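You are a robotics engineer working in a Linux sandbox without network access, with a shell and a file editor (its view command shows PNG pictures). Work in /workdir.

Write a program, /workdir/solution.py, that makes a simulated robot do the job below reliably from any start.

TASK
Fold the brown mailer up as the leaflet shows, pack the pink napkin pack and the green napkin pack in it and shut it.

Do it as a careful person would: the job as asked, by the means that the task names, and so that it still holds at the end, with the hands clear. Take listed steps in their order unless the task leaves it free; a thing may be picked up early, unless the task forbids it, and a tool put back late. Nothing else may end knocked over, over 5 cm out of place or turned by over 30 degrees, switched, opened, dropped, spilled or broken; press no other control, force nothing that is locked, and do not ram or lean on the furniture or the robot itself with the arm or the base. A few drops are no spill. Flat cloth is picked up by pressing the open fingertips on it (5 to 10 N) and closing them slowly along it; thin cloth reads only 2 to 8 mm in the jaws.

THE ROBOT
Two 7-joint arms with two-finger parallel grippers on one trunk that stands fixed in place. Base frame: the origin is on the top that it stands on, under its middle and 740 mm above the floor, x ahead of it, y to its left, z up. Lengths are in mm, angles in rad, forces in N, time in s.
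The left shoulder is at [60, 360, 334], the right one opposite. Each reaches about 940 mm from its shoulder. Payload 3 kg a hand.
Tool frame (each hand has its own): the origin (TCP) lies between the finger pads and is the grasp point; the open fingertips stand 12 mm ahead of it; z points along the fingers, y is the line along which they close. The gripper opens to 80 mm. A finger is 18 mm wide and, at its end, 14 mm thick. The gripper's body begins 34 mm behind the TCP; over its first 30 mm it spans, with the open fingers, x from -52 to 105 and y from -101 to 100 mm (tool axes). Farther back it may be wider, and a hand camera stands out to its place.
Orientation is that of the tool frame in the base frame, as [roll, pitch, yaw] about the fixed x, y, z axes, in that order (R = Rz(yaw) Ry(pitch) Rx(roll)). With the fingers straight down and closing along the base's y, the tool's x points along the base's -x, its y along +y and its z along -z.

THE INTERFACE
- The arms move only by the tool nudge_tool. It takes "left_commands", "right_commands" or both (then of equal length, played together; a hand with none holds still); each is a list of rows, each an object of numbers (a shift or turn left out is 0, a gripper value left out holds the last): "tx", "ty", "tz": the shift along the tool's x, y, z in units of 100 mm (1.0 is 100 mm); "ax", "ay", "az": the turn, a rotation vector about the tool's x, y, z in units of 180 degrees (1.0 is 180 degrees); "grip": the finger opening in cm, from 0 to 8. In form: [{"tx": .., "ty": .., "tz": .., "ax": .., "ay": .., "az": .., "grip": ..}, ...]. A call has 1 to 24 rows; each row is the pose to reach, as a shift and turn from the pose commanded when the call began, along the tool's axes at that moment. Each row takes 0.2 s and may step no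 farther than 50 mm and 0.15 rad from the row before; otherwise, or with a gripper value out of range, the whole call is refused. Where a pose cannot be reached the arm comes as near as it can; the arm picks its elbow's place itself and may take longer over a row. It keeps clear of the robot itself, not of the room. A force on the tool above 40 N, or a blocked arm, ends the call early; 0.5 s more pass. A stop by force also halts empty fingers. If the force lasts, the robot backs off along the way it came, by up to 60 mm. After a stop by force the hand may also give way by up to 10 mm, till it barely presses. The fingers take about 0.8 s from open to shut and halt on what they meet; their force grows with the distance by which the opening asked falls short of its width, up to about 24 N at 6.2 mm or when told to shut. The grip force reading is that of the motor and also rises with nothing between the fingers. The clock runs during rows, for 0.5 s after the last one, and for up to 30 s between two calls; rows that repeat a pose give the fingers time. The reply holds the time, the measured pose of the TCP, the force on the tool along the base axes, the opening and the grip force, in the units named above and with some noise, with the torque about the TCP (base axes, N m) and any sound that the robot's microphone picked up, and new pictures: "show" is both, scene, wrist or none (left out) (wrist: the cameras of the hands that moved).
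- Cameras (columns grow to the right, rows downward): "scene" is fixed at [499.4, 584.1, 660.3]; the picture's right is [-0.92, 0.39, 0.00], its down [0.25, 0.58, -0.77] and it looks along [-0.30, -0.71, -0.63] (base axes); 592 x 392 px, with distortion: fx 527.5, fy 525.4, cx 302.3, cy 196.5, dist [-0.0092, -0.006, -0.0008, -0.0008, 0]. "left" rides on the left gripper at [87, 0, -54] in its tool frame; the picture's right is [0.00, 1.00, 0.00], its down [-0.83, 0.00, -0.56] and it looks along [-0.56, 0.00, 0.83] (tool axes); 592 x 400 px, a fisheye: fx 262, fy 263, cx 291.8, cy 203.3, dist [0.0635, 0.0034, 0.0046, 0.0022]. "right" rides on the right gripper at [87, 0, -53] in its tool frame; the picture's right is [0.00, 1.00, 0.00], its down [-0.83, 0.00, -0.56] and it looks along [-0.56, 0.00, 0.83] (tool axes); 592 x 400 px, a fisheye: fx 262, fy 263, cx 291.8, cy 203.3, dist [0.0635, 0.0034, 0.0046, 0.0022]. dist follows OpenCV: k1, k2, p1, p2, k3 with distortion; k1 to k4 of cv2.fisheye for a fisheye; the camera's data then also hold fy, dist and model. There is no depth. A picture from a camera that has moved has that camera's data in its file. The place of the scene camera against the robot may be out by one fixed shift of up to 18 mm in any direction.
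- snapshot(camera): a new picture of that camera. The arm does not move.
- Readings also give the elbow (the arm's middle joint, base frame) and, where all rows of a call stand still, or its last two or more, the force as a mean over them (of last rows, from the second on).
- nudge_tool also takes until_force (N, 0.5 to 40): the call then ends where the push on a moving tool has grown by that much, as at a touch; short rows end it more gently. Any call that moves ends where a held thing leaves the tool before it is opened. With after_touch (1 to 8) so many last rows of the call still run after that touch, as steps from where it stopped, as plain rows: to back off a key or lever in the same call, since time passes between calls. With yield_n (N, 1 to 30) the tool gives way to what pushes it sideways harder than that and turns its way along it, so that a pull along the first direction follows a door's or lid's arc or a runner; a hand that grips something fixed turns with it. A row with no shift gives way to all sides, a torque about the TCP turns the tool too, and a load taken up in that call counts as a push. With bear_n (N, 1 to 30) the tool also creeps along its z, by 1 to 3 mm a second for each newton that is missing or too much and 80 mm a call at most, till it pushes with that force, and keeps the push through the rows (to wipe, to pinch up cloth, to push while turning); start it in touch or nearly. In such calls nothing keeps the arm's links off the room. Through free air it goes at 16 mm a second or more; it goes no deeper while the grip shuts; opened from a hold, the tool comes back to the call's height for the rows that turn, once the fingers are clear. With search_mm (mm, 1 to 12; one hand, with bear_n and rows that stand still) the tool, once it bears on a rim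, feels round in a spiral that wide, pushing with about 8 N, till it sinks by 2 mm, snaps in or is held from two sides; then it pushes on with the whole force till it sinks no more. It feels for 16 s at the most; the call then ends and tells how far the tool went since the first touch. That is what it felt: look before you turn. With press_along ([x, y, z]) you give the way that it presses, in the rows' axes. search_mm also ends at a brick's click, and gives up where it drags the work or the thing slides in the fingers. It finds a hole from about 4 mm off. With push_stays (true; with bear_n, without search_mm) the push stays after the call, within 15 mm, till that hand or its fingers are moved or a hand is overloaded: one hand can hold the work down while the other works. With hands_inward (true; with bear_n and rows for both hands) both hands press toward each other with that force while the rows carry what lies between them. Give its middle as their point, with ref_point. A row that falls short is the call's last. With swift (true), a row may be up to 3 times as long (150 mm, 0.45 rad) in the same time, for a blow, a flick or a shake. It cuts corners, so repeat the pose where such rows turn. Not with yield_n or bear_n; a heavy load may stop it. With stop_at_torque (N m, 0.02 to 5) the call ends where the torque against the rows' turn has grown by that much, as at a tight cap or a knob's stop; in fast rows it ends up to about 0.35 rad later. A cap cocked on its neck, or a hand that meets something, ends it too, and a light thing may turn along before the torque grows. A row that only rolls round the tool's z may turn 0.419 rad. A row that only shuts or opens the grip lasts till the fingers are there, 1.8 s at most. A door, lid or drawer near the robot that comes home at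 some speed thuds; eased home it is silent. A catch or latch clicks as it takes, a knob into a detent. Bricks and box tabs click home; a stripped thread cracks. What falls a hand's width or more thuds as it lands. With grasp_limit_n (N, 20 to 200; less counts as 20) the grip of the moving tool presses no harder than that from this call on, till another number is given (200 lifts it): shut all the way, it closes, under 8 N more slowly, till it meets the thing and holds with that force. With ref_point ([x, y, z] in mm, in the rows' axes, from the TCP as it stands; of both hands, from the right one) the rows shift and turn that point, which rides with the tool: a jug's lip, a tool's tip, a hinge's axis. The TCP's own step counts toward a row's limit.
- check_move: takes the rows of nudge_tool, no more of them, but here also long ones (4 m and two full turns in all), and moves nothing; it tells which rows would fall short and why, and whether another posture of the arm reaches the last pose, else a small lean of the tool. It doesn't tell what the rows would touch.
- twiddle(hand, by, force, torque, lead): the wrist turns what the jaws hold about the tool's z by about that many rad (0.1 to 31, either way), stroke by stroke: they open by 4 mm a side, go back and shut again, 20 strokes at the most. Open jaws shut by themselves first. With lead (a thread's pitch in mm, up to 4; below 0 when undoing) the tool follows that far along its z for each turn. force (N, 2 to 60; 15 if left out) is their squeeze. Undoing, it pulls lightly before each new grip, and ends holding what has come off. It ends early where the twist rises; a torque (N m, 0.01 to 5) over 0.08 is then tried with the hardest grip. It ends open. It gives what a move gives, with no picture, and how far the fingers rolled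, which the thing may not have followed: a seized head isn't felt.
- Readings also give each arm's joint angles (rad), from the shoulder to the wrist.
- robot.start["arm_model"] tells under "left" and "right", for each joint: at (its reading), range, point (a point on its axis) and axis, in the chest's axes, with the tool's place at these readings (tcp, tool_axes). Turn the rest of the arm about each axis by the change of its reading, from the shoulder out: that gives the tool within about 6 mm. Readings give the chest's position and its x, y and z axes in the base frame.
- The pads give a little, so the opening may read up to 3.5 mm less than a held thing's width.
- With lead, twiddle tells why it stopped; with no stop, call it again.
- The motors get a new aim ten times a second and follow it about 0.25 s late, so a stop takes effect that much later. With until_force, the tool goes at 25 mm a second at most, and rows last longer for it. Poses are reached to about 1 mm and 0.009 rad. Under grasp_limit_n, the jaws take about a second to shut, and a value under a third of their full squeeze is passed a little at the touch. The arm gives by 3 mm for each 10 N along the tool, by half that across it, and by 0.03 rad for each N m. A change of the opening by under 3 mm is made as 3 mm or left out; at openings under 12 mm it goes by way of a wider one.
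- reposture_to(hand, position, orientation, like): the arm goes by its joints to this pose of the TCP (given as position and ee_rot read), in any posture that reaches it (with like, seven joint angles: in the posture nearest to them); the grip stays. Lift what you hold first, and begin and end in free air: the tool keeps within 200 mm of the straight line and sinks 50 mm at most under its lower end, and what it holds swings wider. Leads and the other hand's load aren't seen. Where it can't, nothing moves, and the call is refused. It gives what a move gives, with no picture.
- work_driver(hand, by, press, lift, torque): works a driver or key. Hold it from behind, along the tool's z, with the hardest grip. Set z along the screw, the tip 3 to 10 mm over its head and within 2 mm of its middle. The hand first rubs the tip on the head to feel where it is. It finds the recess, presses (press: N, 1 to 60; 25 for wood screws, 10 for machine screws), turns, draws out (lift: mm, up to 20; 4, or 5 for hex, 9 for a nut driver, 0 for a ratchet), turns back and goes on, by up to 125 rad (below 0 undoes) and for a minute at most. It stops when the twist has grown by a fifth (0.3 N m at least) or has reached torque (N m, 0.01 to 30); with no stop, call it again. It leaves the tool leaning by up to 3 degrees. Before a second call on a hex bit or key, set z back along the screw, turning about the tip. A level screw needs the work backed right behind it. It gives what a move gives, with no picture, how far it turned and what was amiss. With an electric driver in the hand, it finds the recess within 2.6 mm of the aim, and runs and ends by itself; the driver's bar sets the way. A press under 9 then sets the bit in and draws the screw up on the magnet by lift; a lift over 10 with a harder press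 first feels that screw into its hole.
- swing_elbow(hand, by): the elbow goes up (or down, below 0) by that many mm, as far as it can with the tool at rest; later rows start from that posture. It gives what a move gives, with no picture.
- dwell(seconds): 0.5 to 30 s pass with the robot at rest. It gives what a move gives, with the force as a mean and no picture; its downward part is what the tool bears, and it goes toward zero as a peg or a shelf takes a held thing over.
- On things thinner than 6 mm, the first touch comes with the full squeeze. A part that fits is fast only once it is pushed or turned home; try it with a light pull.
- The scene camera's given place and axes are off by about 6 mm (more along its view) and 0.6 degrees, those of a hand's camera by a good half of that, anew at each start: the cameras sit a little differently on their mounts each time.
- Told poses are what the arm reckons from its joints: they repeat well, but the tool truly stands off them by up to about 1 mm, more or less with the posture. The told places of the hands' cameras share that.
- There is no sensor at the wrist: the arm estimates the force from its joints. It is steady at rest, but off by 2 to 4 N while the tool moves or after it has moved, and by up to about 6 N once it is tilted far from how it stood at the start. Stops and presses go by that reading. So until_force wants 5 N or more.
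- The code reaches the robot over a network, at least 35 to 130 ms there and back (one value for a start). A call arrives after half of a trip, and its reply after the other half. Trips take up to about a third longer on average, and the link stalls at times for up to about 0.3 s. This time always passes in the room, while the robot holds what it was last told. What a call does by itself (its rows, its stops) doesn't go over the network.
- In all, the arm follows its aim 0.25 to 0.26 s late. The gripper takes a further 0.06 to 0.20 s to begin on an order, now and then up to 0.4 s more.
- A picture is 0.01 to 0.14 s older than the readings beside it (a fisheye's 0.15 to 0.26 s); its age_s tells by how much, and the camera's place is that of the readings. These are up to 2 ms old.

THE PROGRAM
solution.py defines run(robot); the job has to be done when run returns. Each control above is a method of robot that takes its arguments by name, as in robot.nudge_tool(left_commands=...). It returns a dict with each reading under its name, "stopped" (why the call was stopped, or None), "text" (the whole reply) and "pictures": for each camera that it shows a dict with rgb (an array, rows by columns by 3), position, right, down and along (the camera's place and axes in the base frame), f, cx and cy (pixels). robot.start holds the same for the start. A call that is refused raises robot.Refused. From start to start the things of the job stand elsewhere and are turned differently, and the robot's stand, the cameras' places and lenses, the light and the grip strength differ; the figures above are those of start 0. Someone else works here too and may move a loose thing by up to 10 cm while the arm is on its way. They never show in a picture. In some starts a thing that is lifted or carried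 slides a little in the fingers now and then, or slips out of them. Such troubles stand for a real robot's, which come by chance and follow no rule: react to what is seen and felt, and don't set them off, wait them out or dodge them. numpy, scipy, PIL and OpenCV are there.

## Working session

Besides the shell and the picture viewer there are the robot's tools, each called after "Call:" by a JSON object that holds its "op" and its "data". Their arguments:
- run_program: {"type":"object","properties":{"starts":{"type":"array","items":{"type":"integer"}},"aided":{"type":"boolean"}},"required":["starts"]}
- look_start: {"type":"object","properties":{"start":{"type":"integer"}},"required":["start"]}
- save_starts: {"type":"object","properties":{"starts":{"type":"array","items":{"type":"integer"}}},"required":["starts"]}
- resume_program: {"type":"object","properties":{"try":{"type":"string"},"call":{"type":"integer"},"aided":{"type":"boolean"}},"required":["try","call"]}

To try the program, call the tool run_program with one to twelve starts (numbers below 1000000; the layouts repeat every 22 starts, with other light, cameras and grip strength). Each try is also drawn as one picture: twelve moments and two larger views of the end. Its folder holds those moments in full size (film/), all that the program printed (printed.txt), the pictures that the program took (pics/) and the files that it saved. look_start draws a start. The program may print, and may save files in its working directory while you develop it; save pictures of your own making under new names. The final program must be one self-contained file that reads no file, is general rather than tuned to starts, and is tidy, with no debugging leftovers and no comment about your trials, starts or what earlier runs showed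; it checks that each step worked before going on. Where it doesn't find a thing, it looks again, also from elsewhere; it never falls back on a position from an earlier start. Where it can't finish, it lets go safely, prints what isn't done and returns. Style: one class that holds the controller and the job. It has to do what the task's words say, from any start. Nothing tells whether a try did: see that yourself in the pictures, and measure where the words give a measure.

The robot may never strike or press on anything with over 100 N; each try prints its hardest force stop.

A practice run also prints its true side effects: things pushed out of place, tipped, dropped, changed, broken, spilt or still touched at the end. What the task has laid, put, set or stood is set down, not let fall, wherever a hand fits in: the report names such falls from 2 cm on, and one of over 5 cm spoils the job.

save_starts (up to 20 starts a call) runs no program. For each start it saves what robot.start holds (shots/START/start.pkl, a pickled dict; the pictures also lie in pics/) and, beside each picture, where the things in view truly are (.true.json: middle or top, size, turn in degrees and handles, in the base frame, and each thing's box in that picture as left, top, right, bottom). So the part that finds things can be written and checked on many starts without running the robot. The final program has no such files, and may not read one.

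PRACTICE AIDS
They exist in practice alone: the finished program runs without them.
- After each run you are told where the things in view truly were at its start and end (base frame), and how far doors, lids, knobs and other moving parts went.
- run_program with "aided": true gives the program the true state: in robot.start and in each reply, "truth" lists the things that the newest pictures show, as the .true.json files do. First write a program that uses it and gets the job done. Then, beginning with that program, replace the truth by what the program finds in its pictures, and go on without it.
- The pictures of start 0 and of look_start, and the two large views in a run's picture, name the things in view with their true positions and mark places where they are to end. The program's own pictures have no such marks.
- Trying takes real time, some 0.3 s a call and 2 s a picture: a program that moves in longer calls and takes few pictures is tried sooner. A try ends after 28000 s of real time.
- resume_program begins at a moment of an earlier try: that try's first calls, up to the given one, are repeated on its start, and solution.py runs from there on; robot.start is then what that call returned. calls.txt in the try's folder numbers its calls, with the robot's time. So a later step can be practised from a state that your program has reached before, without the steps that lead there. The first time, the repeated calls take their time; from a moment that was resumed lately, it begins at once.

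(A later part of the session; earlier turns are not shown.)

Call:
{"op": "run_program", "data": {"starts": [82,75,68,69,74,78,66,70,71,73,79,83], "aided": true}}

```text
start 82: the program ran to its end; ended at 1837 s after 790 calls; force stops 2, the hardest at 42 N; side effects: none; picture: runs/063_start82/film.png
truly, at the start (base frame, mm): brown mailer middle [119.0, 187.0, 2.0], turned 67.0 degrees; pink napkin pack middle [136.0, -99.0, 8.0], turned 26.0 degrees; brown mailer inside top [115.0, 188.0, 3.0], turned 67.0 degrees; green napkin pack middle [164.0, 530.0, 8.0], turned 17.0 degrees
truly, at the end (base frame, mm): brown mailer middle [216.0, 398.0, 2.0], turned 93.0 degrees; pink napkin pack middle [190.0, 688.0, 8.0], turned -113.0 degrees; brown mailer inside top [212.0, 398.0, 3.0], turned 93.0 degrees; green napkin pack middle [124.0, 577.0, 8.0], turned 55.0 degrees; brown mailer tuck flap middle [174.0, 396.0, 200.0], turned to 0.3 degrees (shut 90.0, open 0.0); brown mailer lid middle [165.0, 395.0, 118.0], turned to 5.7 degrees (shut 90.0, open 0.0); brown mailer left lid wing middle [171.0, 287.0, 119.0], turned to 0.4 degrees (shut 90.0, open 0.0); brown mailer right lid wing middle [140.0, 489.0, 121.0], turned to -67.2 degrees (shut 90.0, open 0.0); brown mailer right wall top middle [211.0, 493.0, 61.0], turned to 86.6 degrees (shut 90.0, open 0.0); brown mailer front wall middle [274.0, 401.0, 31.0], turned to 91.3 degrees (shut 90.0, open 0.0); brown mailer left front ear middle [253.0, 304.0, 29.0], turned to 87.2 degrees (shut 90.0, open 0.0); brown mailer right inner wall middle [211.0, 489.0, 32.0], turned to 92.7 degrees (shut 90.0, open 0.0); brown mailer right outer wall middle [211.0, 496.0, 31.0], turned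 to 89.5 degrees (shut 90.0, open 0.0); brown mailer left inner wall middle [226.0, 223.0, 57.0], turned to 0.8 degrees (shut 90.0, open 0.0); brown mailer back wall middle [157.0, 395.0, 31.0], turned to 90.9 degrees (shut 90.0, open 0.0); brown mailer left wall top middle [224.0, 249.0, 37.0], turned to 0.6 degrees (shut 90.0, open 0.0)
truly, parts that move: brown mailer right inner wall turns from 90 (shut) to 0 (open) degrees: 0 at the start, -75.4 to 115.6 on the way, 92.7 at the end; brown mailer right wall top turns from 90 (shut) to 0 (open) degrees: 0 at the start, -38.8 to 89.9 on the way, 86.6 at the end; brown mailer right front ear turns from 90 (shut) to 0 (open) degrees: -0 at the start, -5 to 149.8 on the way, 89.5 at the end; brown mailer right outer wall turns from 90 (shut) to 0 (open) degrees: -0 at the start, -0 to 90.5 on the way, 89.5 at the end; brown mailer front wall turns from 90 (shut) to 0 (open) degrees: 0 at the start, 0 to 137.1 on the way, 91.3 at the end; brown mailer left front ear turns from 90 (shut) to 0 (open) degrees: -0 at the start, -5 to 151.9 on the way, 87.2 at the end; brown mailer left outer wall turns from 90 (shut) to 0 (open) degrees: -0 at the start, -1.7 to 67.6 on the way, 34.9 at the end; brown mailer left wall top turns from 90 (shut) to 0 (open) degrees: 0 at the start, -0.5 to 7.6 on the way, 0.6 at the end
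Setback (folding the ears): the left arm finds no free way.
Setback (rolling the side walls): the right hand fell short of its aim.
Setback (rolling the side walls): the mailer is not where it was.
Setback (rolling the side walls): the right hand was stopped in row 9 (right hand): the force on the tool passed its limit at 40 N
Setback (rolling the side walls): the right hand fell short of its aim.
NOT DONE rolling the side walls did not work
== end: call 788 t1837 cpu660

start 75: the program ran to its end; ended at 1797 s after 859 calls; force stops 0; side effects: none; picture: runs/063_start75/film.png
truly, at the start (base frame, mm): brown mailer middle [161.0, 62.0, 2.0], turned 91.0 degrees; pink napkin pack middle [200.0, -284.0, 8.0], turned 26.0 degrees; brown mailer inside top [157.0, 62.0, 3.0], turned 91.0 degrees; green napkin pack middle [259.0, 357.0, 8.0], turned -39.0 degrees
truly, at the end (base frame, mm): brown mailer middle [267.0, 24.0, 2.0], turned -83.0 degrees; pink napkin pack middle [275.0, -11.0, 11.0], turned -174.0 degrees; brown mailer inside top [271.0, 24.0, 3.0], turned -83.0 degrees; green napkin pack middle [266.0, 56.0, 11.0], turned -171.0 degrees
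truly, parts that move: brown mailer right inner wall turns from 90 (shut) to 0 (open) degrees: 0 at the start, 0 to 108.4 on the way, 90.6 at the end; brown mailer right front ear turns from 90 (shut) to 0 (open) degrees: -0 at the start, -3.6 to 148 on the way, 89.5 at the end; brown mailer right wall top turns from 90 (shut) to 0 (open) degrees: 0 at the start, -0.6 to 96.2 on the way, 88.7 at the end; brown mailer front wall turns from 90 (shut) to 0 (open) degrees: 0 at the start, 0 to 136.4 on the way, 89.2 at the end; brown mailer right outer wall turns from 90 (shut) to 0 (open) degrees: -0 at the start, -1.2 to 90.5 on the way, 89.5 at the end; brown mailer right back ear turns from 90 (shut) to 0 (open) degrees: 0 at the start, -28.3 to 143.6 on the way, 89.5 at the end; brown mailer left front ear turns from 90 (shut) to 0 (open) degrees: -0 at the start, -3.6 to 152.3 on the way, 89.5 at the end; brown mailer left inner wall turns from 90 (shut) to 0 (open) degrees: 0 at the start, -0.1 to 109.7 on the way, 92.6 at the end
== end: call 858 t1797 cpu125

start 68: the program ran to its end; ended at 1588 s after 775 calls; force stops 0; side effects: none; picture: runs/063_start68/film.png
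truly, at the start (base frame, mm): brown mailer middle [218.0, 119.0, 2.0], turned 102.0 degrees; pink napkin pack middle [235.0, -192.0, 8.0], turned -1.0 degrees; brown mailer inside top [214.0, 118.0, 3.0], turned 102.0 degrees; green napkin pack middle [258.0, 416.0, 8.0], turned -114.0 degrees; brown mailer left front ear middle [328.0, 18.0, 2.0], turned to -0.0 degrees (shut 90.0, open 0.0); brown mailer front wall middle [304.0, 137.0, 2.0], turned to 0.0 degrees (shut 90.0, open 0.0); brown mailer left inner wall middle [258.0, -70.0, 2.0], turned to 0.0 degrees (shut 90.0, open 0.0); brown mailer left wall top middle [251.0, -39.0, 2.0], turned to 0.0 degrees (shut 90.0, open 0.0); brown mailer left outer wall middle [244.0, -7.0, 2.0], turned to -0.0 degrees (shut 90.0, open 0.0)
truly, at the end (base frame, mm): brown mailer middle [315.0, -11.0, 2.0], turned -121.0 degrees; pink napkin pack middle [302.0, -38.0, 11.0], turned -31.0 degrees; brown mailer inside top [319.0, -13.0, 3.0], turned -121.0 degrees; green napkin pack middle [333.0, 16.0, 11.0], turned 151.0 degrees
truly, parts that move: brown mailer left front ear turns from 90 (shut) to 0 (open) degrees: -0 at the start, -4.7 to 149 on the way, 89.5 at the end; brown mailer front wall turns from 90 (shut) to 0 (open) degrees: 0 at the start, 0 to 137 on the way, 89.1 at the end; brown mailer left inner wall turns from 90 (shut) to 0 (open) degrees: 0 at the start, 0 to 111.2 on the way, 92 at the end; brown mailer left wall top turns from 90 (shut) to 0 (open) degrees: 0 at the start, 0 to 89.1 on the way, 87.3 at the end; brown mailer left outer wall turns from 90 (shut) to 0 (open) degrees: -0 at the start, -0 to 90.4 on the way, 89.5 at the end; brown mailer right front ear turns from 90 (shut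) to 0 (open) degrees: -0 at the start, -4.7 to 151.2 on the way, 89.5 at the end; brown mailer right inner wall turns from 90 (shut) to 0 (open) degrees: 0 at the start, 0 to 109.9 on the way, 91.5 at the end; brown mailer right wall top turns from 90 (shut) to 0 (open) degrees: 0 at the start, -0.7 to 89.3 on the way, 87.8 at the end
Setback (laying the green pack aside): the green pack is not in the hand.
== end: call 775 t1588 cpu95

start 69: the program ran to its end; ended at 1949 s after 933 calls; force stops 0; side effects: none; picture: runs/063_start69/film.png
truly, at the start (base frame, mm): brown mailer middle [165.0, 172.0, 2.0], turned 96.0 degrees; pink napkin pack middle [28.0, -138.0, 8.0], turned -63.0 degrees; brown mailer inside top [161.0, 172.0, 3.0], turned 96.0 degrees; green napkin pack middle [198.0, 529.0, 8.0], turned 50.0 degrees; brown mailer left front ear middle [263.0, 61.0, 2.0], turned to -0.0 degrees (shut 90.0, open 0.0); brown mailer front wall middle [252.0, 181.0, 2.0], turned to 0.0 degrees (shut 90.0, open 0.0)
truly, at the end (base frame, mm): brown mailer middle [170.0, -1.0, 2.0], turned 126.0 degrees; pink napkin pack middle [151.0, 20.0, 11.0], turned -146.0 degrees; brown mailer inside top [167.0, -3.0, 3.0], turned 126.0 degrees; green napkin pack middle [226.0, 667.0, 8.0], turned -92.0 degrees; brown mailer tuck flap middle [135.0, -26.0, 200.0], turned to 0.7 degrees (shut 90.0, open 0.0); brown mailer lid middle [127.0, -32.0, 118.0], turned to 7.1 degrees (shut 90.0, open 0.0); brown mailer left lid wing middle [191.0, -120.0, 119.0], turned to -0.0 degrees (shut 90.0, open 0.0); brown mailer right lid wing middle [64.0, 57.0, 119.0], turned to 0.1 degrees (shut 90.0, open 0.0); brown mailer left wall top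 middle [226.0, -78.0, 61.0], turned to 88.4 degrees (shut 90.0, open 0.0); brown mailer front wall middle [218.0, 34.0, 31.0], turned to 90.3 degrees (shut 90.0, open 0.0); brown mailer right wall top middle [115.0, 77.0, 61.0], turned to 87.1 degrees (shut 90.0, open 0.0); brown mailer left inner wall middle [224.0, -75.0, 32.0], turned to 90.9 degrees (shut 90.0, open 0.0); brown mailer right inner wall middle [117.0, 74.0, 32.0], turned to 92.2 degrees (shut 90.0, open 0.0); brown mailer left outer wall middle [228.0, -81.0, 31.0], turned to 89.5 degrees (shut 90.0, open 0.0); brown mailer right outer wall middle [113.0, 79.0, 31.0], turned to 89.5 degrees (shut 90.0, open 0.0); brown mailer back wall middle [122.0, -35.0, 31.0], turned to 89.5 degrees (shut 90.0, open 0.0)
truly, parts that move: brown mailer left front ear turns from 90 (shut) to 0 (open) degrees: -0 at the start, -5.5 to 147.7 on the way, 89.5 at the end; brown mailer front wall turns from 90 (shut) to 0 (open) degrees: 0 at the start, 0 to 137.4 on the way, 90.3 at the end; brown mailer right inner wall turns from 90 (shut) to 0 (open) degrees: 0 at the start, 0 to 109.5 on the way, 92.2 at the end; brown mailer right wall top turns from 90 (shut) to 0 (open) degrees: 0 at the start, -0.5 to 88.6 on the way, 87.1 at the end; brown mailer right front ear turns from 90 (shut) to 0 (open) degrees: -0 at the start, -5.5 to 150.4 on the way, 89.5 at the end; brown mailer right outer wall turns from 90 (shut) to 0 (open) degrees: -0 at the start, -1.4 to 90.4 on the way, 89.5 at the end; brown mailer left outer wall turns from 90 (shut) to 0 (open) degrees: -0 at the start, -0 to 90.5 on the way, 89.5 at the end; brown mailer left wall top turns from 90 (shut) to 0 (open) degrees: 0 at the start, 0 to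 98.1 on the way, 88.4 at the end
Setback (folding the ears): the right arm finds no free way.
Setback (packing the pink pack): no arm can take up the pink pack.
Setback (packing the pink pack): the left hand fell short of its aim.
Setback (packing the green pack): the mailer is not where it was.
Setback (packing the green pack): the mailer is not where it was.
Setback (packing the green pack): the mailer is not where it was.
Setback (packing the green pack): the mailer is not where it was.
Setback (packing the green pack): the mailer is not where it was.
NOT DONE packing the green pack did not work
== end: call 933 t1949 cpu378

start 74: the program ran to its end; ended at 1276 s after 480 calls; force stops 0; side effects: none; picture: runs/063_start74/film.png
truly, at the start (base frame, mm): brown mailer middle [116.0, 182.0, 2.0], turned 69.0 degrees; pink napkin pack middle [199.0, -88.0, 8.0], turned 57.0 degrees; brown mailer inside top [112.0, 183.0, 3.0], turned 69.0 degrees; green napkin pack middle [59.0, 566.0, 8.0], turned -71.0 degrees
truly, at the end (base frame, mm): brown mailer middle [186.0, 62.0, 2.0], turned 31.0 degrees; pink napkin pack middle [218.0, 660.0, 8.0], turned -180.0 degrees; brown mailer inside top [184.0, 66.0, 3.0], turned 31.0 degrees; green napkin pack middle [59.0, 566.0, 8.0], turned -71.0 degrees; brown mailer tuck flap middle [138.0, 143.0, 198.0], turned to 0.4 degrees (shut 90.0, open 0.0); brown mailer lid middle [145.0, 131.0, 116.0], turned to -0.6 degrees (shut 90.0, open 0.0); brown mailer right lid wing middle [239.0, 186.0, 117.0], turned to 0.0 degrees (shut 90.0, open 0.0); brown mailer left lid wing middle [52.0, 75.0, 117.0], turned to 0.4 degrees (shut 90.0, open 0.0); brown mailer front wall middle [219.0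, 6.0, 30.0], turned to 78.1 degrees (shut 90.0, open 0.0); brown mailer right front ear middle [289.0, 78.0, 35.0], turned to 86.1 degrees (shut 90.0, open 0.0); brown mailer left front ear middle [119.0, -23.0, 34.0], turned to 76.3 degrees (shut 90.0, open 0.0); brown mailer right inner wall middle [337.0, 152.0, 56.0], turned to 1.4 degrees (shut 90.0, open 0.0); brown mailer right back ear middle [249.0, 144.0, 34.0], turned to 86.6 degrees (shut 90.0, open 0.0); brown mailer left back ear middle [82.0, 45.0, 34.0], turned to 83.0 degrees (shut 90.0, open 0.0); brown mailer back wall middle [153.0, 117.0, 31.0], turned to 80.3 degrees (shut 90.0, open 0.0); brown mailer right wall top middle [315.0, 139.0, 37.0], turned to 1.3 degrees (shut 90.0, open 0.0)
truly, parts that move: brown mailer right inner wall turns from 90 (shut) to 0 (open) degrees: 0 at the start, -0.1 to 6.9 on the way, 1.4 at the end; brown mailer right wall top turns from 90 (shut) to 0 (open) degrees: 0 at the start, -0.2 to 7.9 on the way, 1.3 at the end; brown mailer right front ear turns from 90 (shut) to 0 (open) degrees: -0 at the start, -1.9 to 150.4 on the way, 86.1 at the end; brown mailer right outer wall turns from 90 (shut) to 0 (open) degrees: -0 at the start, -0.1 to 65.6 on the way, 34.2 at the end; brown mailer front wall turns from 90 (shut) to 0 (open) degrees: 0 at the start, 0 to 135.3 on the way, 78.1 at the end; brown mailer left front ear turns from 90 (shut) to 0 (open) degrees: -0 at the start, -1.9 to 150.8 on the way, 76.3 at the end; brown mailer left outer wall turns from 90 (shut) to 0 (open) degrees: -0 at the start, -1.9 to 0.2 on the way, 0.1 at the end; brown mailer left wall top turns from 90 (shut) to 0 (open) degrees: 0 at the start, -0.5 to 0.7 on the way,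 -0.3 at the end
Setback (rolling the side walls): there is no place where the arms can do the next step.
Setback (rolling the side walls): there is no place where the arms can do the next step.
Setback (rolling the side walls): there is no place where the arms can do the next step.
Setback (rolling the side walls): there is no place where the arms can do the next step.
Setback (rolling the side walls): there is no place where the arms can do the next step.
Setback (rolling the side walls): there is no place where the arms can do the next step.
Setback (rolling the side walls): there is no place where the arms can do the next step.
Setback (rolling the side walls): there is no place where the arms can do the next step.
NOT DONE rolling the side walls did not work
== end: call 480 t1275 cpu1308

start 78: the program ran to its end; ended at 1979 s after 935 calls; force stops 0; side effects: none; picture: runs/063_start78/film.png
truly, at the start (base frame, mm): brown mailer middle [151.0, 169.0, 2.0], turned 92.0 degrees; pink napkin pack middle [119.0, -133.0, 8.0], turned 108.0 degrees; brown mailer inside top [147.0, 168.0, 3.0], turned 92.0 degrees; green napkin pack middle [-2.0, 585.0, 8.0], turned 142.0 degrees
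truly, at the end (base frame, mm): brown mailer middle [186.0, -3.0, 2.0], turned 112.0 degrees; pink napkin pack middle [172.0, 27.0, 11.0], turned -159.0 degrees; brown mailer inside top [182.0, -5.0, 3.0], turned 112.0 degrees; green napkin pack middle [196.0, -31.0, 11.0], turned -156.0 degrees
truly, parts that move: brown mailer right inner wall turns from 90 (shut) to 0 (open) degrees: 0 at the start, 0 to 114.8 on the way, 93 at the end; brown mailer right wall top turns from 90 (shut) to 0 (open) degrees: 0 at the start, 0 to 88.4 on the way, 86.3 at the end; brown mailer right front ear turns from 90 (shut) to 0 (open) degrees: -0 at the start, -4.1 to 147.8 on the way, 89.5 at the end; brown mailer right outer wall turns from 90 (shut) to 0 (open) degrees: -0 at the start, -0.1 to 90.4 on the way, 89.5 at the end; brown mailer front wall turns from 90 (shut) to 0 (open) degrees: 0 at the start, 0 to 136.6 on the way, 89.2 at the end; brown mailer left front ear turns from 90 (shut) to 0 (open) degrees: -0 at the start, -4.1 to 149.2 on the way, 89.5 at the end; brown mailer left outer wall turns from 90 (shut) to 0 (open) degrees: -0 at the start, -2.4 to 90.5 on the way, 89.5 at the end; brown mailer left wall top turns from 90 (shut) to 0 (open) degrees: 0 at the start, -0.5 to 89.9 on the way, 88 at the end
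Setback (packing the green pack): the mailer is not where it was.
== end: call 935 t1979 cpu350

start 66: the program ran to its end; ended at 1554 s after 756 calls; force stops 0; side effects: none; picture: runs/063_start66/film.png
truly, at the start (base frame, mm): brown mailer middle [261.0, -123.0, 2.0], turned 129.0 degrees; pink napkin pack middle [261.0, -488.0, 8.0], turned -128.0 degrees; brown mailer inside top [258.0, -126.0, 3.0], turned 129.0 degrees; green napkin pack middle [152.0, 217.0, 8.0], turned -92.0 degrees; brown mailer left front ear middle [405.0, -163.0, 2.0], turned to -0.0 degrees (shut 90.0, open 0.0); brown mailer left inner wall middle [382.0, -274.0, 2.0], turned to 0.0 degrees (shut 90.0, open 0.0); brown mailer left wall top middle [362.0, -249.0, 2.0], turned to 0.0 degrees (shut 90.0, open 0.0); brown mailer left back ear middle [269.0, -272.0, 2.0], turned to 0.0 degrees (shut 90.0, open 0.0); brown mailer front wall middle [330.0, -68.0, 2.0], turned to 0.0 degrees (shut 90.0, open 0.0); brown mailer left outer wall middle [342.0, -223.0, 2.0], turned to -0.0 degrees (shut 90.0, open 0.0); brown mailer left lid wing middle [192.0, -319.0, 2.0], turned to 0.0 degrees (shut 90.0, open 0.0)
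truly, at the end (base frame, mm): brown mailer middle [316.0, -1.0, 2.0], turned -86.0 degrees; wooden rail middle [200.0, 925.0, 8.0], turned -180.0 degrees; wooden rail middle [200.0, 980.0, 8.0], turned -180.0 degrees; wooden rail middle [200.0, 1035.0, 8.0], turned -180.0 degrees
truly, parts that move: brown mailer left front ear turns from 90 (shut) to 0 (open) degrees: -0 at the start, -2.4 to 148.9 on the way, 89.5 at the end; brown mailer left inner wall turns from 90 (shut) to 0 (open) degrees: 0 at the start, 0 to 103.1 on the way, 85.5 at the end; brown mailer left wall top turns from 90 (shut) to 0 (open) degrees: 0 at the start, 0 to 98.2 on the way, 93.8 at the end; brown mailer left back ear turns from 90 (shut) to 0 (open) degrees: 0 at the start, -30.5 to 141.5 on the way, 89.5 at the end; brown mailer front wall turns from 90 (shut) to 0 (open) degrees: 0 at the start, 0 to 135.6 on the way, 89.1 at the end; brown mailer left outer wall turns from 90 (shut) to 0 (open) degrees: -0 at the start, -0 to 90.4 on the way, 89.6 at the end; brown mailer left lid wing turns from 90 (shut) to 0 (open) degrees: 0 at the start, -0.9 to 162 on the way, 88.9 at the end; brown mailer right front ear turns from 90 (shut) to 0 (open) degrees: -0 at the start, -2.4 to 150.9 on the way, 89.5 at the end
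Setback (packing the pink pack): the right hand was stopped in row 5 (right hand): the force on the tool changed by as much as was
== end: call 755 t1554 cpu93

start 70: the program ran to its end; ended at 1667 s after 772 calls; force stops 0; side effects: none; picture: runs/063_start70/film.png
truly, at the start (base frame, mm): brown mailer middle [282.0, 36.0, 2.0], turned 86.0 degrees; pink napkin pack middle [128.0, -163.0, 8.0], turned 162.0 degrees; brown mailer inside top [278.0, 36.0, 3.0], turned 86.0 degrees; green napkin pack middle [313.0, 378.0, 8.0], turned 153.0 degrees; brown mailer left front ear middle [361.0, -91.0, 2.0], turned to -0.0 degrees (shut 90.0, open 0.0); brown mailer front wall middle [370.0, 30.0, 2.0], turned to 0.0 degrees (shut 90.0, open 0.0); brown mailer right front ear middle [377.0, 151.0, 2.0], turned to -0.0 degrees (shut 90.0, open 0.0); brown mailer right inner wall middle [295.0, 229.0, 2.0], turned to 0.0 degrees (shut 90.0, open 0.0)
truly, at the end (base frame, mm): brown mailer middle [356.0, -4.0, 2.0], turned -117.0 degrees; pink napkin pack middle [345.0, -33.0, 11.0], turned -28.0 degrees; brown mailer inside top [359.0, -5.0, 3.0], turned -117.0 degrees; green napkin pack middle [373.0, 23.0, 11.0], turned 153.0 degrees
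truly, parts that move: brown mailer left front ear turns from 90 (shut) to 0 (open) degrees: -0 at the start, -3.8 to 149.3 on the way, 89.5 at the end; brown mailer front wall turns from 90 (shut) to 0 (open) degrees: 0 at the start, -0.6 to 136.4 on the way, 89.1 at the end; brown mailer right front ear turns from 90 (shut) to 0 (open) degrees: -0 at the start, -3.8 to 143.9 on the way, 89.5 at the end; brown mailer right inner wall turns from 90 (shut) to 0 (open) degrees: 0 at the start, -0.1 to 111.4 on the way, 95.7 at the end; brown mailer right wall top turns from 90 (shut) to 0 (open) degrees: 0 at the start, -0.1 to 84.7 on the way, 83.6 at the end; brown mailer right outer wall turns from 90 (shut) to 0 (open) degrees: -0 at the start, -0 to 90 on the way, 89.6 at the end; brown mailer right back ear turns from 90 (shut) to 0 (open) degrees: 0 at the start, -29.1 to 143.9 on the way, 89.5 at the end; brown mailer back wall turns from 90 (shut) to 0 (open) degrees: -0 at the start, -3.2 to 148.7 on the way, 91.3 at the end
== end: call 772 t1667 cpu105

start 71: the program ran to its end; ended at 1610 s after 772 calls; force stops 4, the hardest at 40 N; side effects: none; picture: runs/063_start71/film.png
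truly, at the start (base frame, mm): brown mailer middle [220.0, 10.0, 2.0], turned 105.0 degrees; pink napkin pack middle [277.0, -331.0, 8.0], turned 103.0 degrees; brown mailer inside top [216.0, 9.0, 3.0], turned 105.0 degrees; green napkin pack middle [250.0, 300.0, 8.0], turned 82.0 degrees; brown mailer right front ear middle [273.0, 150.0, 2.0], turned to -0.0 degrees (shut 90.0, open 0.0)
truly, at the end (base frame, mm): brown mailer middle [322.0, -13.0, 2.0], turned -115.0 degrees; pink napkin pack middle [311.0, -42.0, 11.0], turned -27.0 degrees; brown mailer inside top [326.0, -15.0, 3.0], turned -115.0 degrees; green napkin pack middle [340.0, 17.0, 11.0], turned 157.0 degrees; wooden rail middle [200.0, 1025.0, 8.0], turned -180.0 degrees
truly, parts that move: brown mailer right front ear turns from 90 (shut) to 0 (open) degrees: -0 at the start, -3 to 151.4 on the way, 89.5 at the end; brown mailer right outer wall turns from 90 (shut) to 0 (open) degrees: -0 at the start, -0.7 to 90.4 on the way, 89.5 at the end; brown mailer right wall top turns from 90 (shut) to 0 (open) degrees: 0 at the start, -0.7 to 95.9 on the way, 88.3 at the end; brown mailer right inner wall turns from 90 (shut) to 0 (open) degrees: 0 at the start, 0 to 105.7 on the way, 91 at the end; brown mailer front wall turns from 90 (shut) to 0 (open) degrees: 0 at the start, 0 to 136 on the way, 89.1 at the end; brown mailer right back ear turns from 90 (shut) to 0 (open) degrees: 0 at the start, -28.6 to 147 on the way, 89.5 at the end; brown mailer back wall turns from 90 (shut) to 0 (open) degrees: -0 at the start, -2.8 to 148.5 on the way, 91.3 at the end; brown mailer left wall top turns from 90 (shut) to 0 (open) degrees: 0 at the start, 0 to 88.9 on the way, 87.1 at the end
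== end: call 768 t1610 cpu89

start 73: the program ran to its end; ended at 1649 s after 773 calls; force stops 0; side effects: none; picture: runs/063_start73/film.png
truly, at the start (base frame, mm): brown mailer middle [247.0, 45.0, 2.0], turned 59.0 degrees; pink napkin pack middle [261.0, -336.0, 8.0], turned -173.0 degrees; brown mailer inside top [244.0, 47.0, 3.0], turned 59.0 degrees; green napkin pack middle [236.0, 326.0, 8.0], turned 162.0 degrees; brown mailer right inner wall middle [345.0, 212.0, 2.0], turned to 0.0 degrees (shut 90.0, open 0.0); brown mailer right front ear middle [384.0, 105.0, 2.0], turned to -0.0 degrees (shut 90.0, open 0.0); brown mailer right wall top middle [329.0, 184.0, 2.0], turned to 0.0 degrees (shut 90.0, open 0.0); brown mailer right outer wall middle [312.0, 155.0, 2.0], turned to -0.0 degrees (shut 90.0, open 0.0)
truly, at the end (base frame, mm): brown mailer middle [320.0, 7.0, 2.0], turned -119.0 degrees; pink napkin pack middle [305.0, -22.0, 11.0], turned -30.0 degrees; brown mailer inside top [324.0, 5.0, 3.0], turned -119.0 degrees; green napkin pack middle [336.0, 32.0, 11.0], turned 153.0 degrees; wooden rail middle [200.0, 1025.0, 8.0], turned 180.0 degrees
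truly, parts that move: brown mailer right inner wall turns from 90 (shut) to 0 (open) degrees: 0 at the start, -0.1 to 99.4 on the way, 89.6 at the end; brown mailer right front ear turns from 90 (shut) to 0 (open) degrees: -0 at the start, -3 to 149.6 on the way, 89.5 at the end; brown mailer right wall top turns from 90 (shut) to 0 (open) degrees: 0 at the start, -0.1 to 95.8 on the way, 89.7 at the end; brown mailer right outer wall turns from 90 (shut) to 0 (open) degrees: -0 at the start, -0 to 90.3 on the way, 89.5 at the end; brown mailer right back ear turns from 90 (shut) to 0 (open) degrees: 0 at the start, -34.9 to 146.4 on the way, 89.5 at the end; brown mailer right lid wing turns from 90 (shut) to 0 (open) degrees: 0 at the start, 0 to 151.7 on the way, 89.1 at the end; brown mailer back wall turns from 90 (shut) to 0 (open) degrees: -0 at the start, -2.9 to 150.2 on the way, 91.2 at the end; brown mailer front wall turns from 90 (shut) to 0 (open) degrees: 0 at the start, 0 to 136 on the way, 89.2 at the end
Setback (packing the pink pack): the right hand was stopped in row 5 (right hand): the force on the tool changed by as much as was
== end: call 773 t1648 cpu78

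start 79: the program ran to its end; ended at 1677 s after 859 calls; force stops 0; side effects: none; picture: runs/063_start79/film.png
truly, at the start (base frame, mm): brown mailer middle [255.0, 24.0, 2.0], turned 69.0 degrees; pink napkin pack middle [242.0, -339.0, 8.0], turned 165.0 degrees; brown mailer inside top [251.0, 25.0, 3.0], turned 69.0 degrees; brown mailer right inner wall middle [324.0, 204.0, 2.0], turned to 0.0 degrees (shut 90.0, open 0.0); brown mailer right front ear middle [380.0, 105.0, 2.0], turned to -0.0 degrees (shut 90.0, open 0.0); brown mailer right wall top middle [313.0, 174.0, 2.0], turned to 0.0 degrees (shut 90.0, open 0.0); brown mailer right outer wall middle [301.0, 143.0, 2.0], turned to -0.0 degrees (shut 90.0, open 0.0); brown mailer front wall middle [337.0, -8.0, 2.0], turned to 0.0 degrees (shut 90.0, open 0.0)
truly, at the end (base frame, mm): brown mailer middle [289.0, -40.0, 2.0], turned 174.0 degrees; pink napkin pack middle [260.0, -41.0, 11.0], turned -98.0 degrees; brown mailer inside top [289.0, -44.0, 3.0], turned 174.0 degrees; green napkin pack middle [309.0, 493.0, 8.0], turned 70.0 degrees; brown mailer tuck flap middle [283.0, -91.0, 201.0], turned to 0.8 degrees (shut 90.0, open 0.0); brown mailer lid middle [283.0, -96.0, 118.0], turned to 3.6 degrees (shut 90.0, open 0.0); brown mailer left lid wing middle [391.0, -108.0, 119.0], turned to 0.5 degrees (shut 90.0, open 0.0); brown mailer right lid wing middle [175.0, -83.0, 119.0], turned to 0.1 degrees (shut 90.0, open 0.0); brown mailer left wall top middle [384.0, -51.0, 61.0], turned to 89.9 degrees (shut 90.0, open 0.0); brown mailer front wall middle [296.0, 19.0, 31.0], turned to 90.2 degrees (shut 90.0, open 0.0); brown mailer right wall top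 middle [194.0, -29.0, 61.0], turned to 87.4 degrees (shut 90.0, open 0.0); brown mailer left inner wall middle [380.0, -50.0, 32.0], turned to 89.4 degrees (shut 90.0, open 0.0); brown mailer right inner wall middle [198.0, -29.0, 32.0], turned to 91.9 degrees (shut 90.0, open 0.0); brown mailer left outer wall middle [387.0, -51.0, 31.0], turned to 89.5 degrees (shut 90.0, open 0.0); brown mailer right outer wall middle [191.0, -29.0, 31.0], turned to 89.5 degrees (shut 90.0, open 0.0); brown mailer back wall middle [282.0, -99.0, 31.0], turned to 89.5 degrees (shut 90.0, open 0.0)
truly, parts that move: brown mailer right inner wall turns from 90 (shut) to 0 (open) degrees: 0 at the start, -0.1 to 109.5 on the way, 91.9 at the end; brown mailer right front ear turns from 90 (shut) to 0 (open) degrees: -0 at the start, -2 to 151 on the way, 89.5 at the end; brown mailer right wall top turns from 90 (shut) to 0 (open) degrees: 0 at the start, -0.1 to 88.9 on the way, 87.4 at the end; brown mailer right outer wall turns from 90 (shut) to 0 (open) degrees: -0 at the start, -0.2 to 90.5 on the way, 89.5 at the end; brown mailer front wall turns from 90 (shut) to 0 (open) degrees: 0 at the start, 0 to 135.3 on the way, 90.2 at the end; brown mailer right back ear turns from 90 (shut) to 0 (open) degrees: 0 at the start, -28.7 to 144.6 on the way, 89.5 at the end; brown mailer back wall turns from 90 (shut) to 0 (open) degrees: -0 at the start, -2.5 to 148.6 on the way, 89.5 at the end; brown mailer right lid wing turns from 90 (shut) to 0 (open) degrees: 0 at the start, 0 to 0.2 on the way, 0.1 at the end
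Setback (packing the green pack): the green pack is not in the hand.
Setback (packing the green pack): the mailer is not where it was.
Setback (packing the green pack): the mailer is not where it was.
Setback (packing the green pack): the mailer is not where it was.
Setback (packing the green pack): the left hand fell short of its aim.
Setback (packing the green pack): the mailer is not where it was.
NOT DONE packing the green pack did not work
== end: call 837 t1677 cpu95

start 83: the program ran to its end; ended at 2109 s after 1083 calls; force stops 0; side effects: none; picture: runs/063_start83/film.png
truly, at the start (base frame, mm): brown mailer middle [320.0, 0.0, 2.0], turned 58.0 degrees; pink napkin pack middle [292.0, -387.0, 8.0], turned -48.0 degrees; brown mailer inside top [317.0, 2.0, 3.0], turned 58.0 degrees; green napkin pack middle [293.0, 370.0, 8.0], turned 172.0 degrees; brown mailer right inner wall middle [421.0, 165.0, 2.0], turned to 0.0 degrees (shut 90.0, open 0.0); brown mailer right wall top middle [404.0, 137.0, 2.0], turned to 0.0 degrees (shut 90.0, open 0.0); brown mailer right front ear middle [458.0, 57.0, 2.0], turned to -0.0 degrees (shut 90.0, open 0.0); brown mailer right outer wall middle [387.0, 109.0, 2.0], turned to -0.0 degrees (shut 90.0, open 0.0); brown mailer right back ear middle [309.0, 149.0, 2.0], turned to 0.0 degrees (shut 90.0, open 0.0); brown mailer left front ear middle [331.0, -149.0, 2.0], turned to -0.0 degrees (shut 90.0, open 0.0); brown mailer front wall middle [395.0, -46.0, 2.0], turned to 0.0 degrees (shut 90.0, open 0.0); brown mailer right lid wing middle [226.0, 185.0, 2.0], turned to 0.0 degrees (shut 90.0, open 0.0)
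truly, at the end (base frame, mm): brown mailer middle [357.0, -1.0, 2.0], turned -117.0 degrees; pink napkin pack middle [346.0, -32.0, 11.0], turned 153.0 degrees; brown mailer inside top [361.0, -3.0, 3.0], turned -117.0 degrees; green napkin pack middle [375.0, 25.0, 11.0], turned -26.0 degrees; wooden rail middle [250.0, 1025.0, 8.0], turned -180.0 degrees
truly, parts that move: brown mailer right inner wall turns from 90 (shut) to 0 (open) degrees: 0 at the start, 0 to 111.2 on the way, 94.1 at the end; brown mailer right wall top turns from 90 (shut) to 0 (open) degrees: 0 at the start, -0.5 to 87.6 on the way, 85.2 at the end; brown mailer right front ear turns from 90 (shut) to 0 (open) degrees: -0 at the start, -2.3 to 146.7 on the way, 89.5 at the end; brown mailer right outer wall turns from 90 (shut) to 0 (open) degrees: -0 at the start, -0.2 to 90.3 on the way, 89.5 at the end; brown mailer right back ear turns from 90 (shut) to 0 (open) degrees: 0 at the start, -28.3 to 140.5 on the way, 89.5 at the end; brown mailer left front ear turns from 90 (shut) to 0 (open) degrees: -0 at the start, -2.3 to 149 on the way, 89.5 at the end; brown mailer front wall turns from 90 (shut) to 0 (open) degrees: 0 at the start, 0 to 135.5 on the way, 89.1 at the end; brown mailer right lid wing turns from 90 (shut) to 0 (open) degrees: 0 at the start, 0 to 157.6 on the way, 90.4 at the end
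Setback (packing the green pack): the left hand was stopped in row 5 (left hand): the force on the tool changed by as much as was 
Setback (packing the green pack): the mailer is not where it was.
Setback (packing the green pack): the mailer is not where it was.
Setback (packing the green pack): the mailer is not where it was.
Setback (packing the green pack): the mailer is not where it was.
== end: call 1066 t2109 cpu136
```

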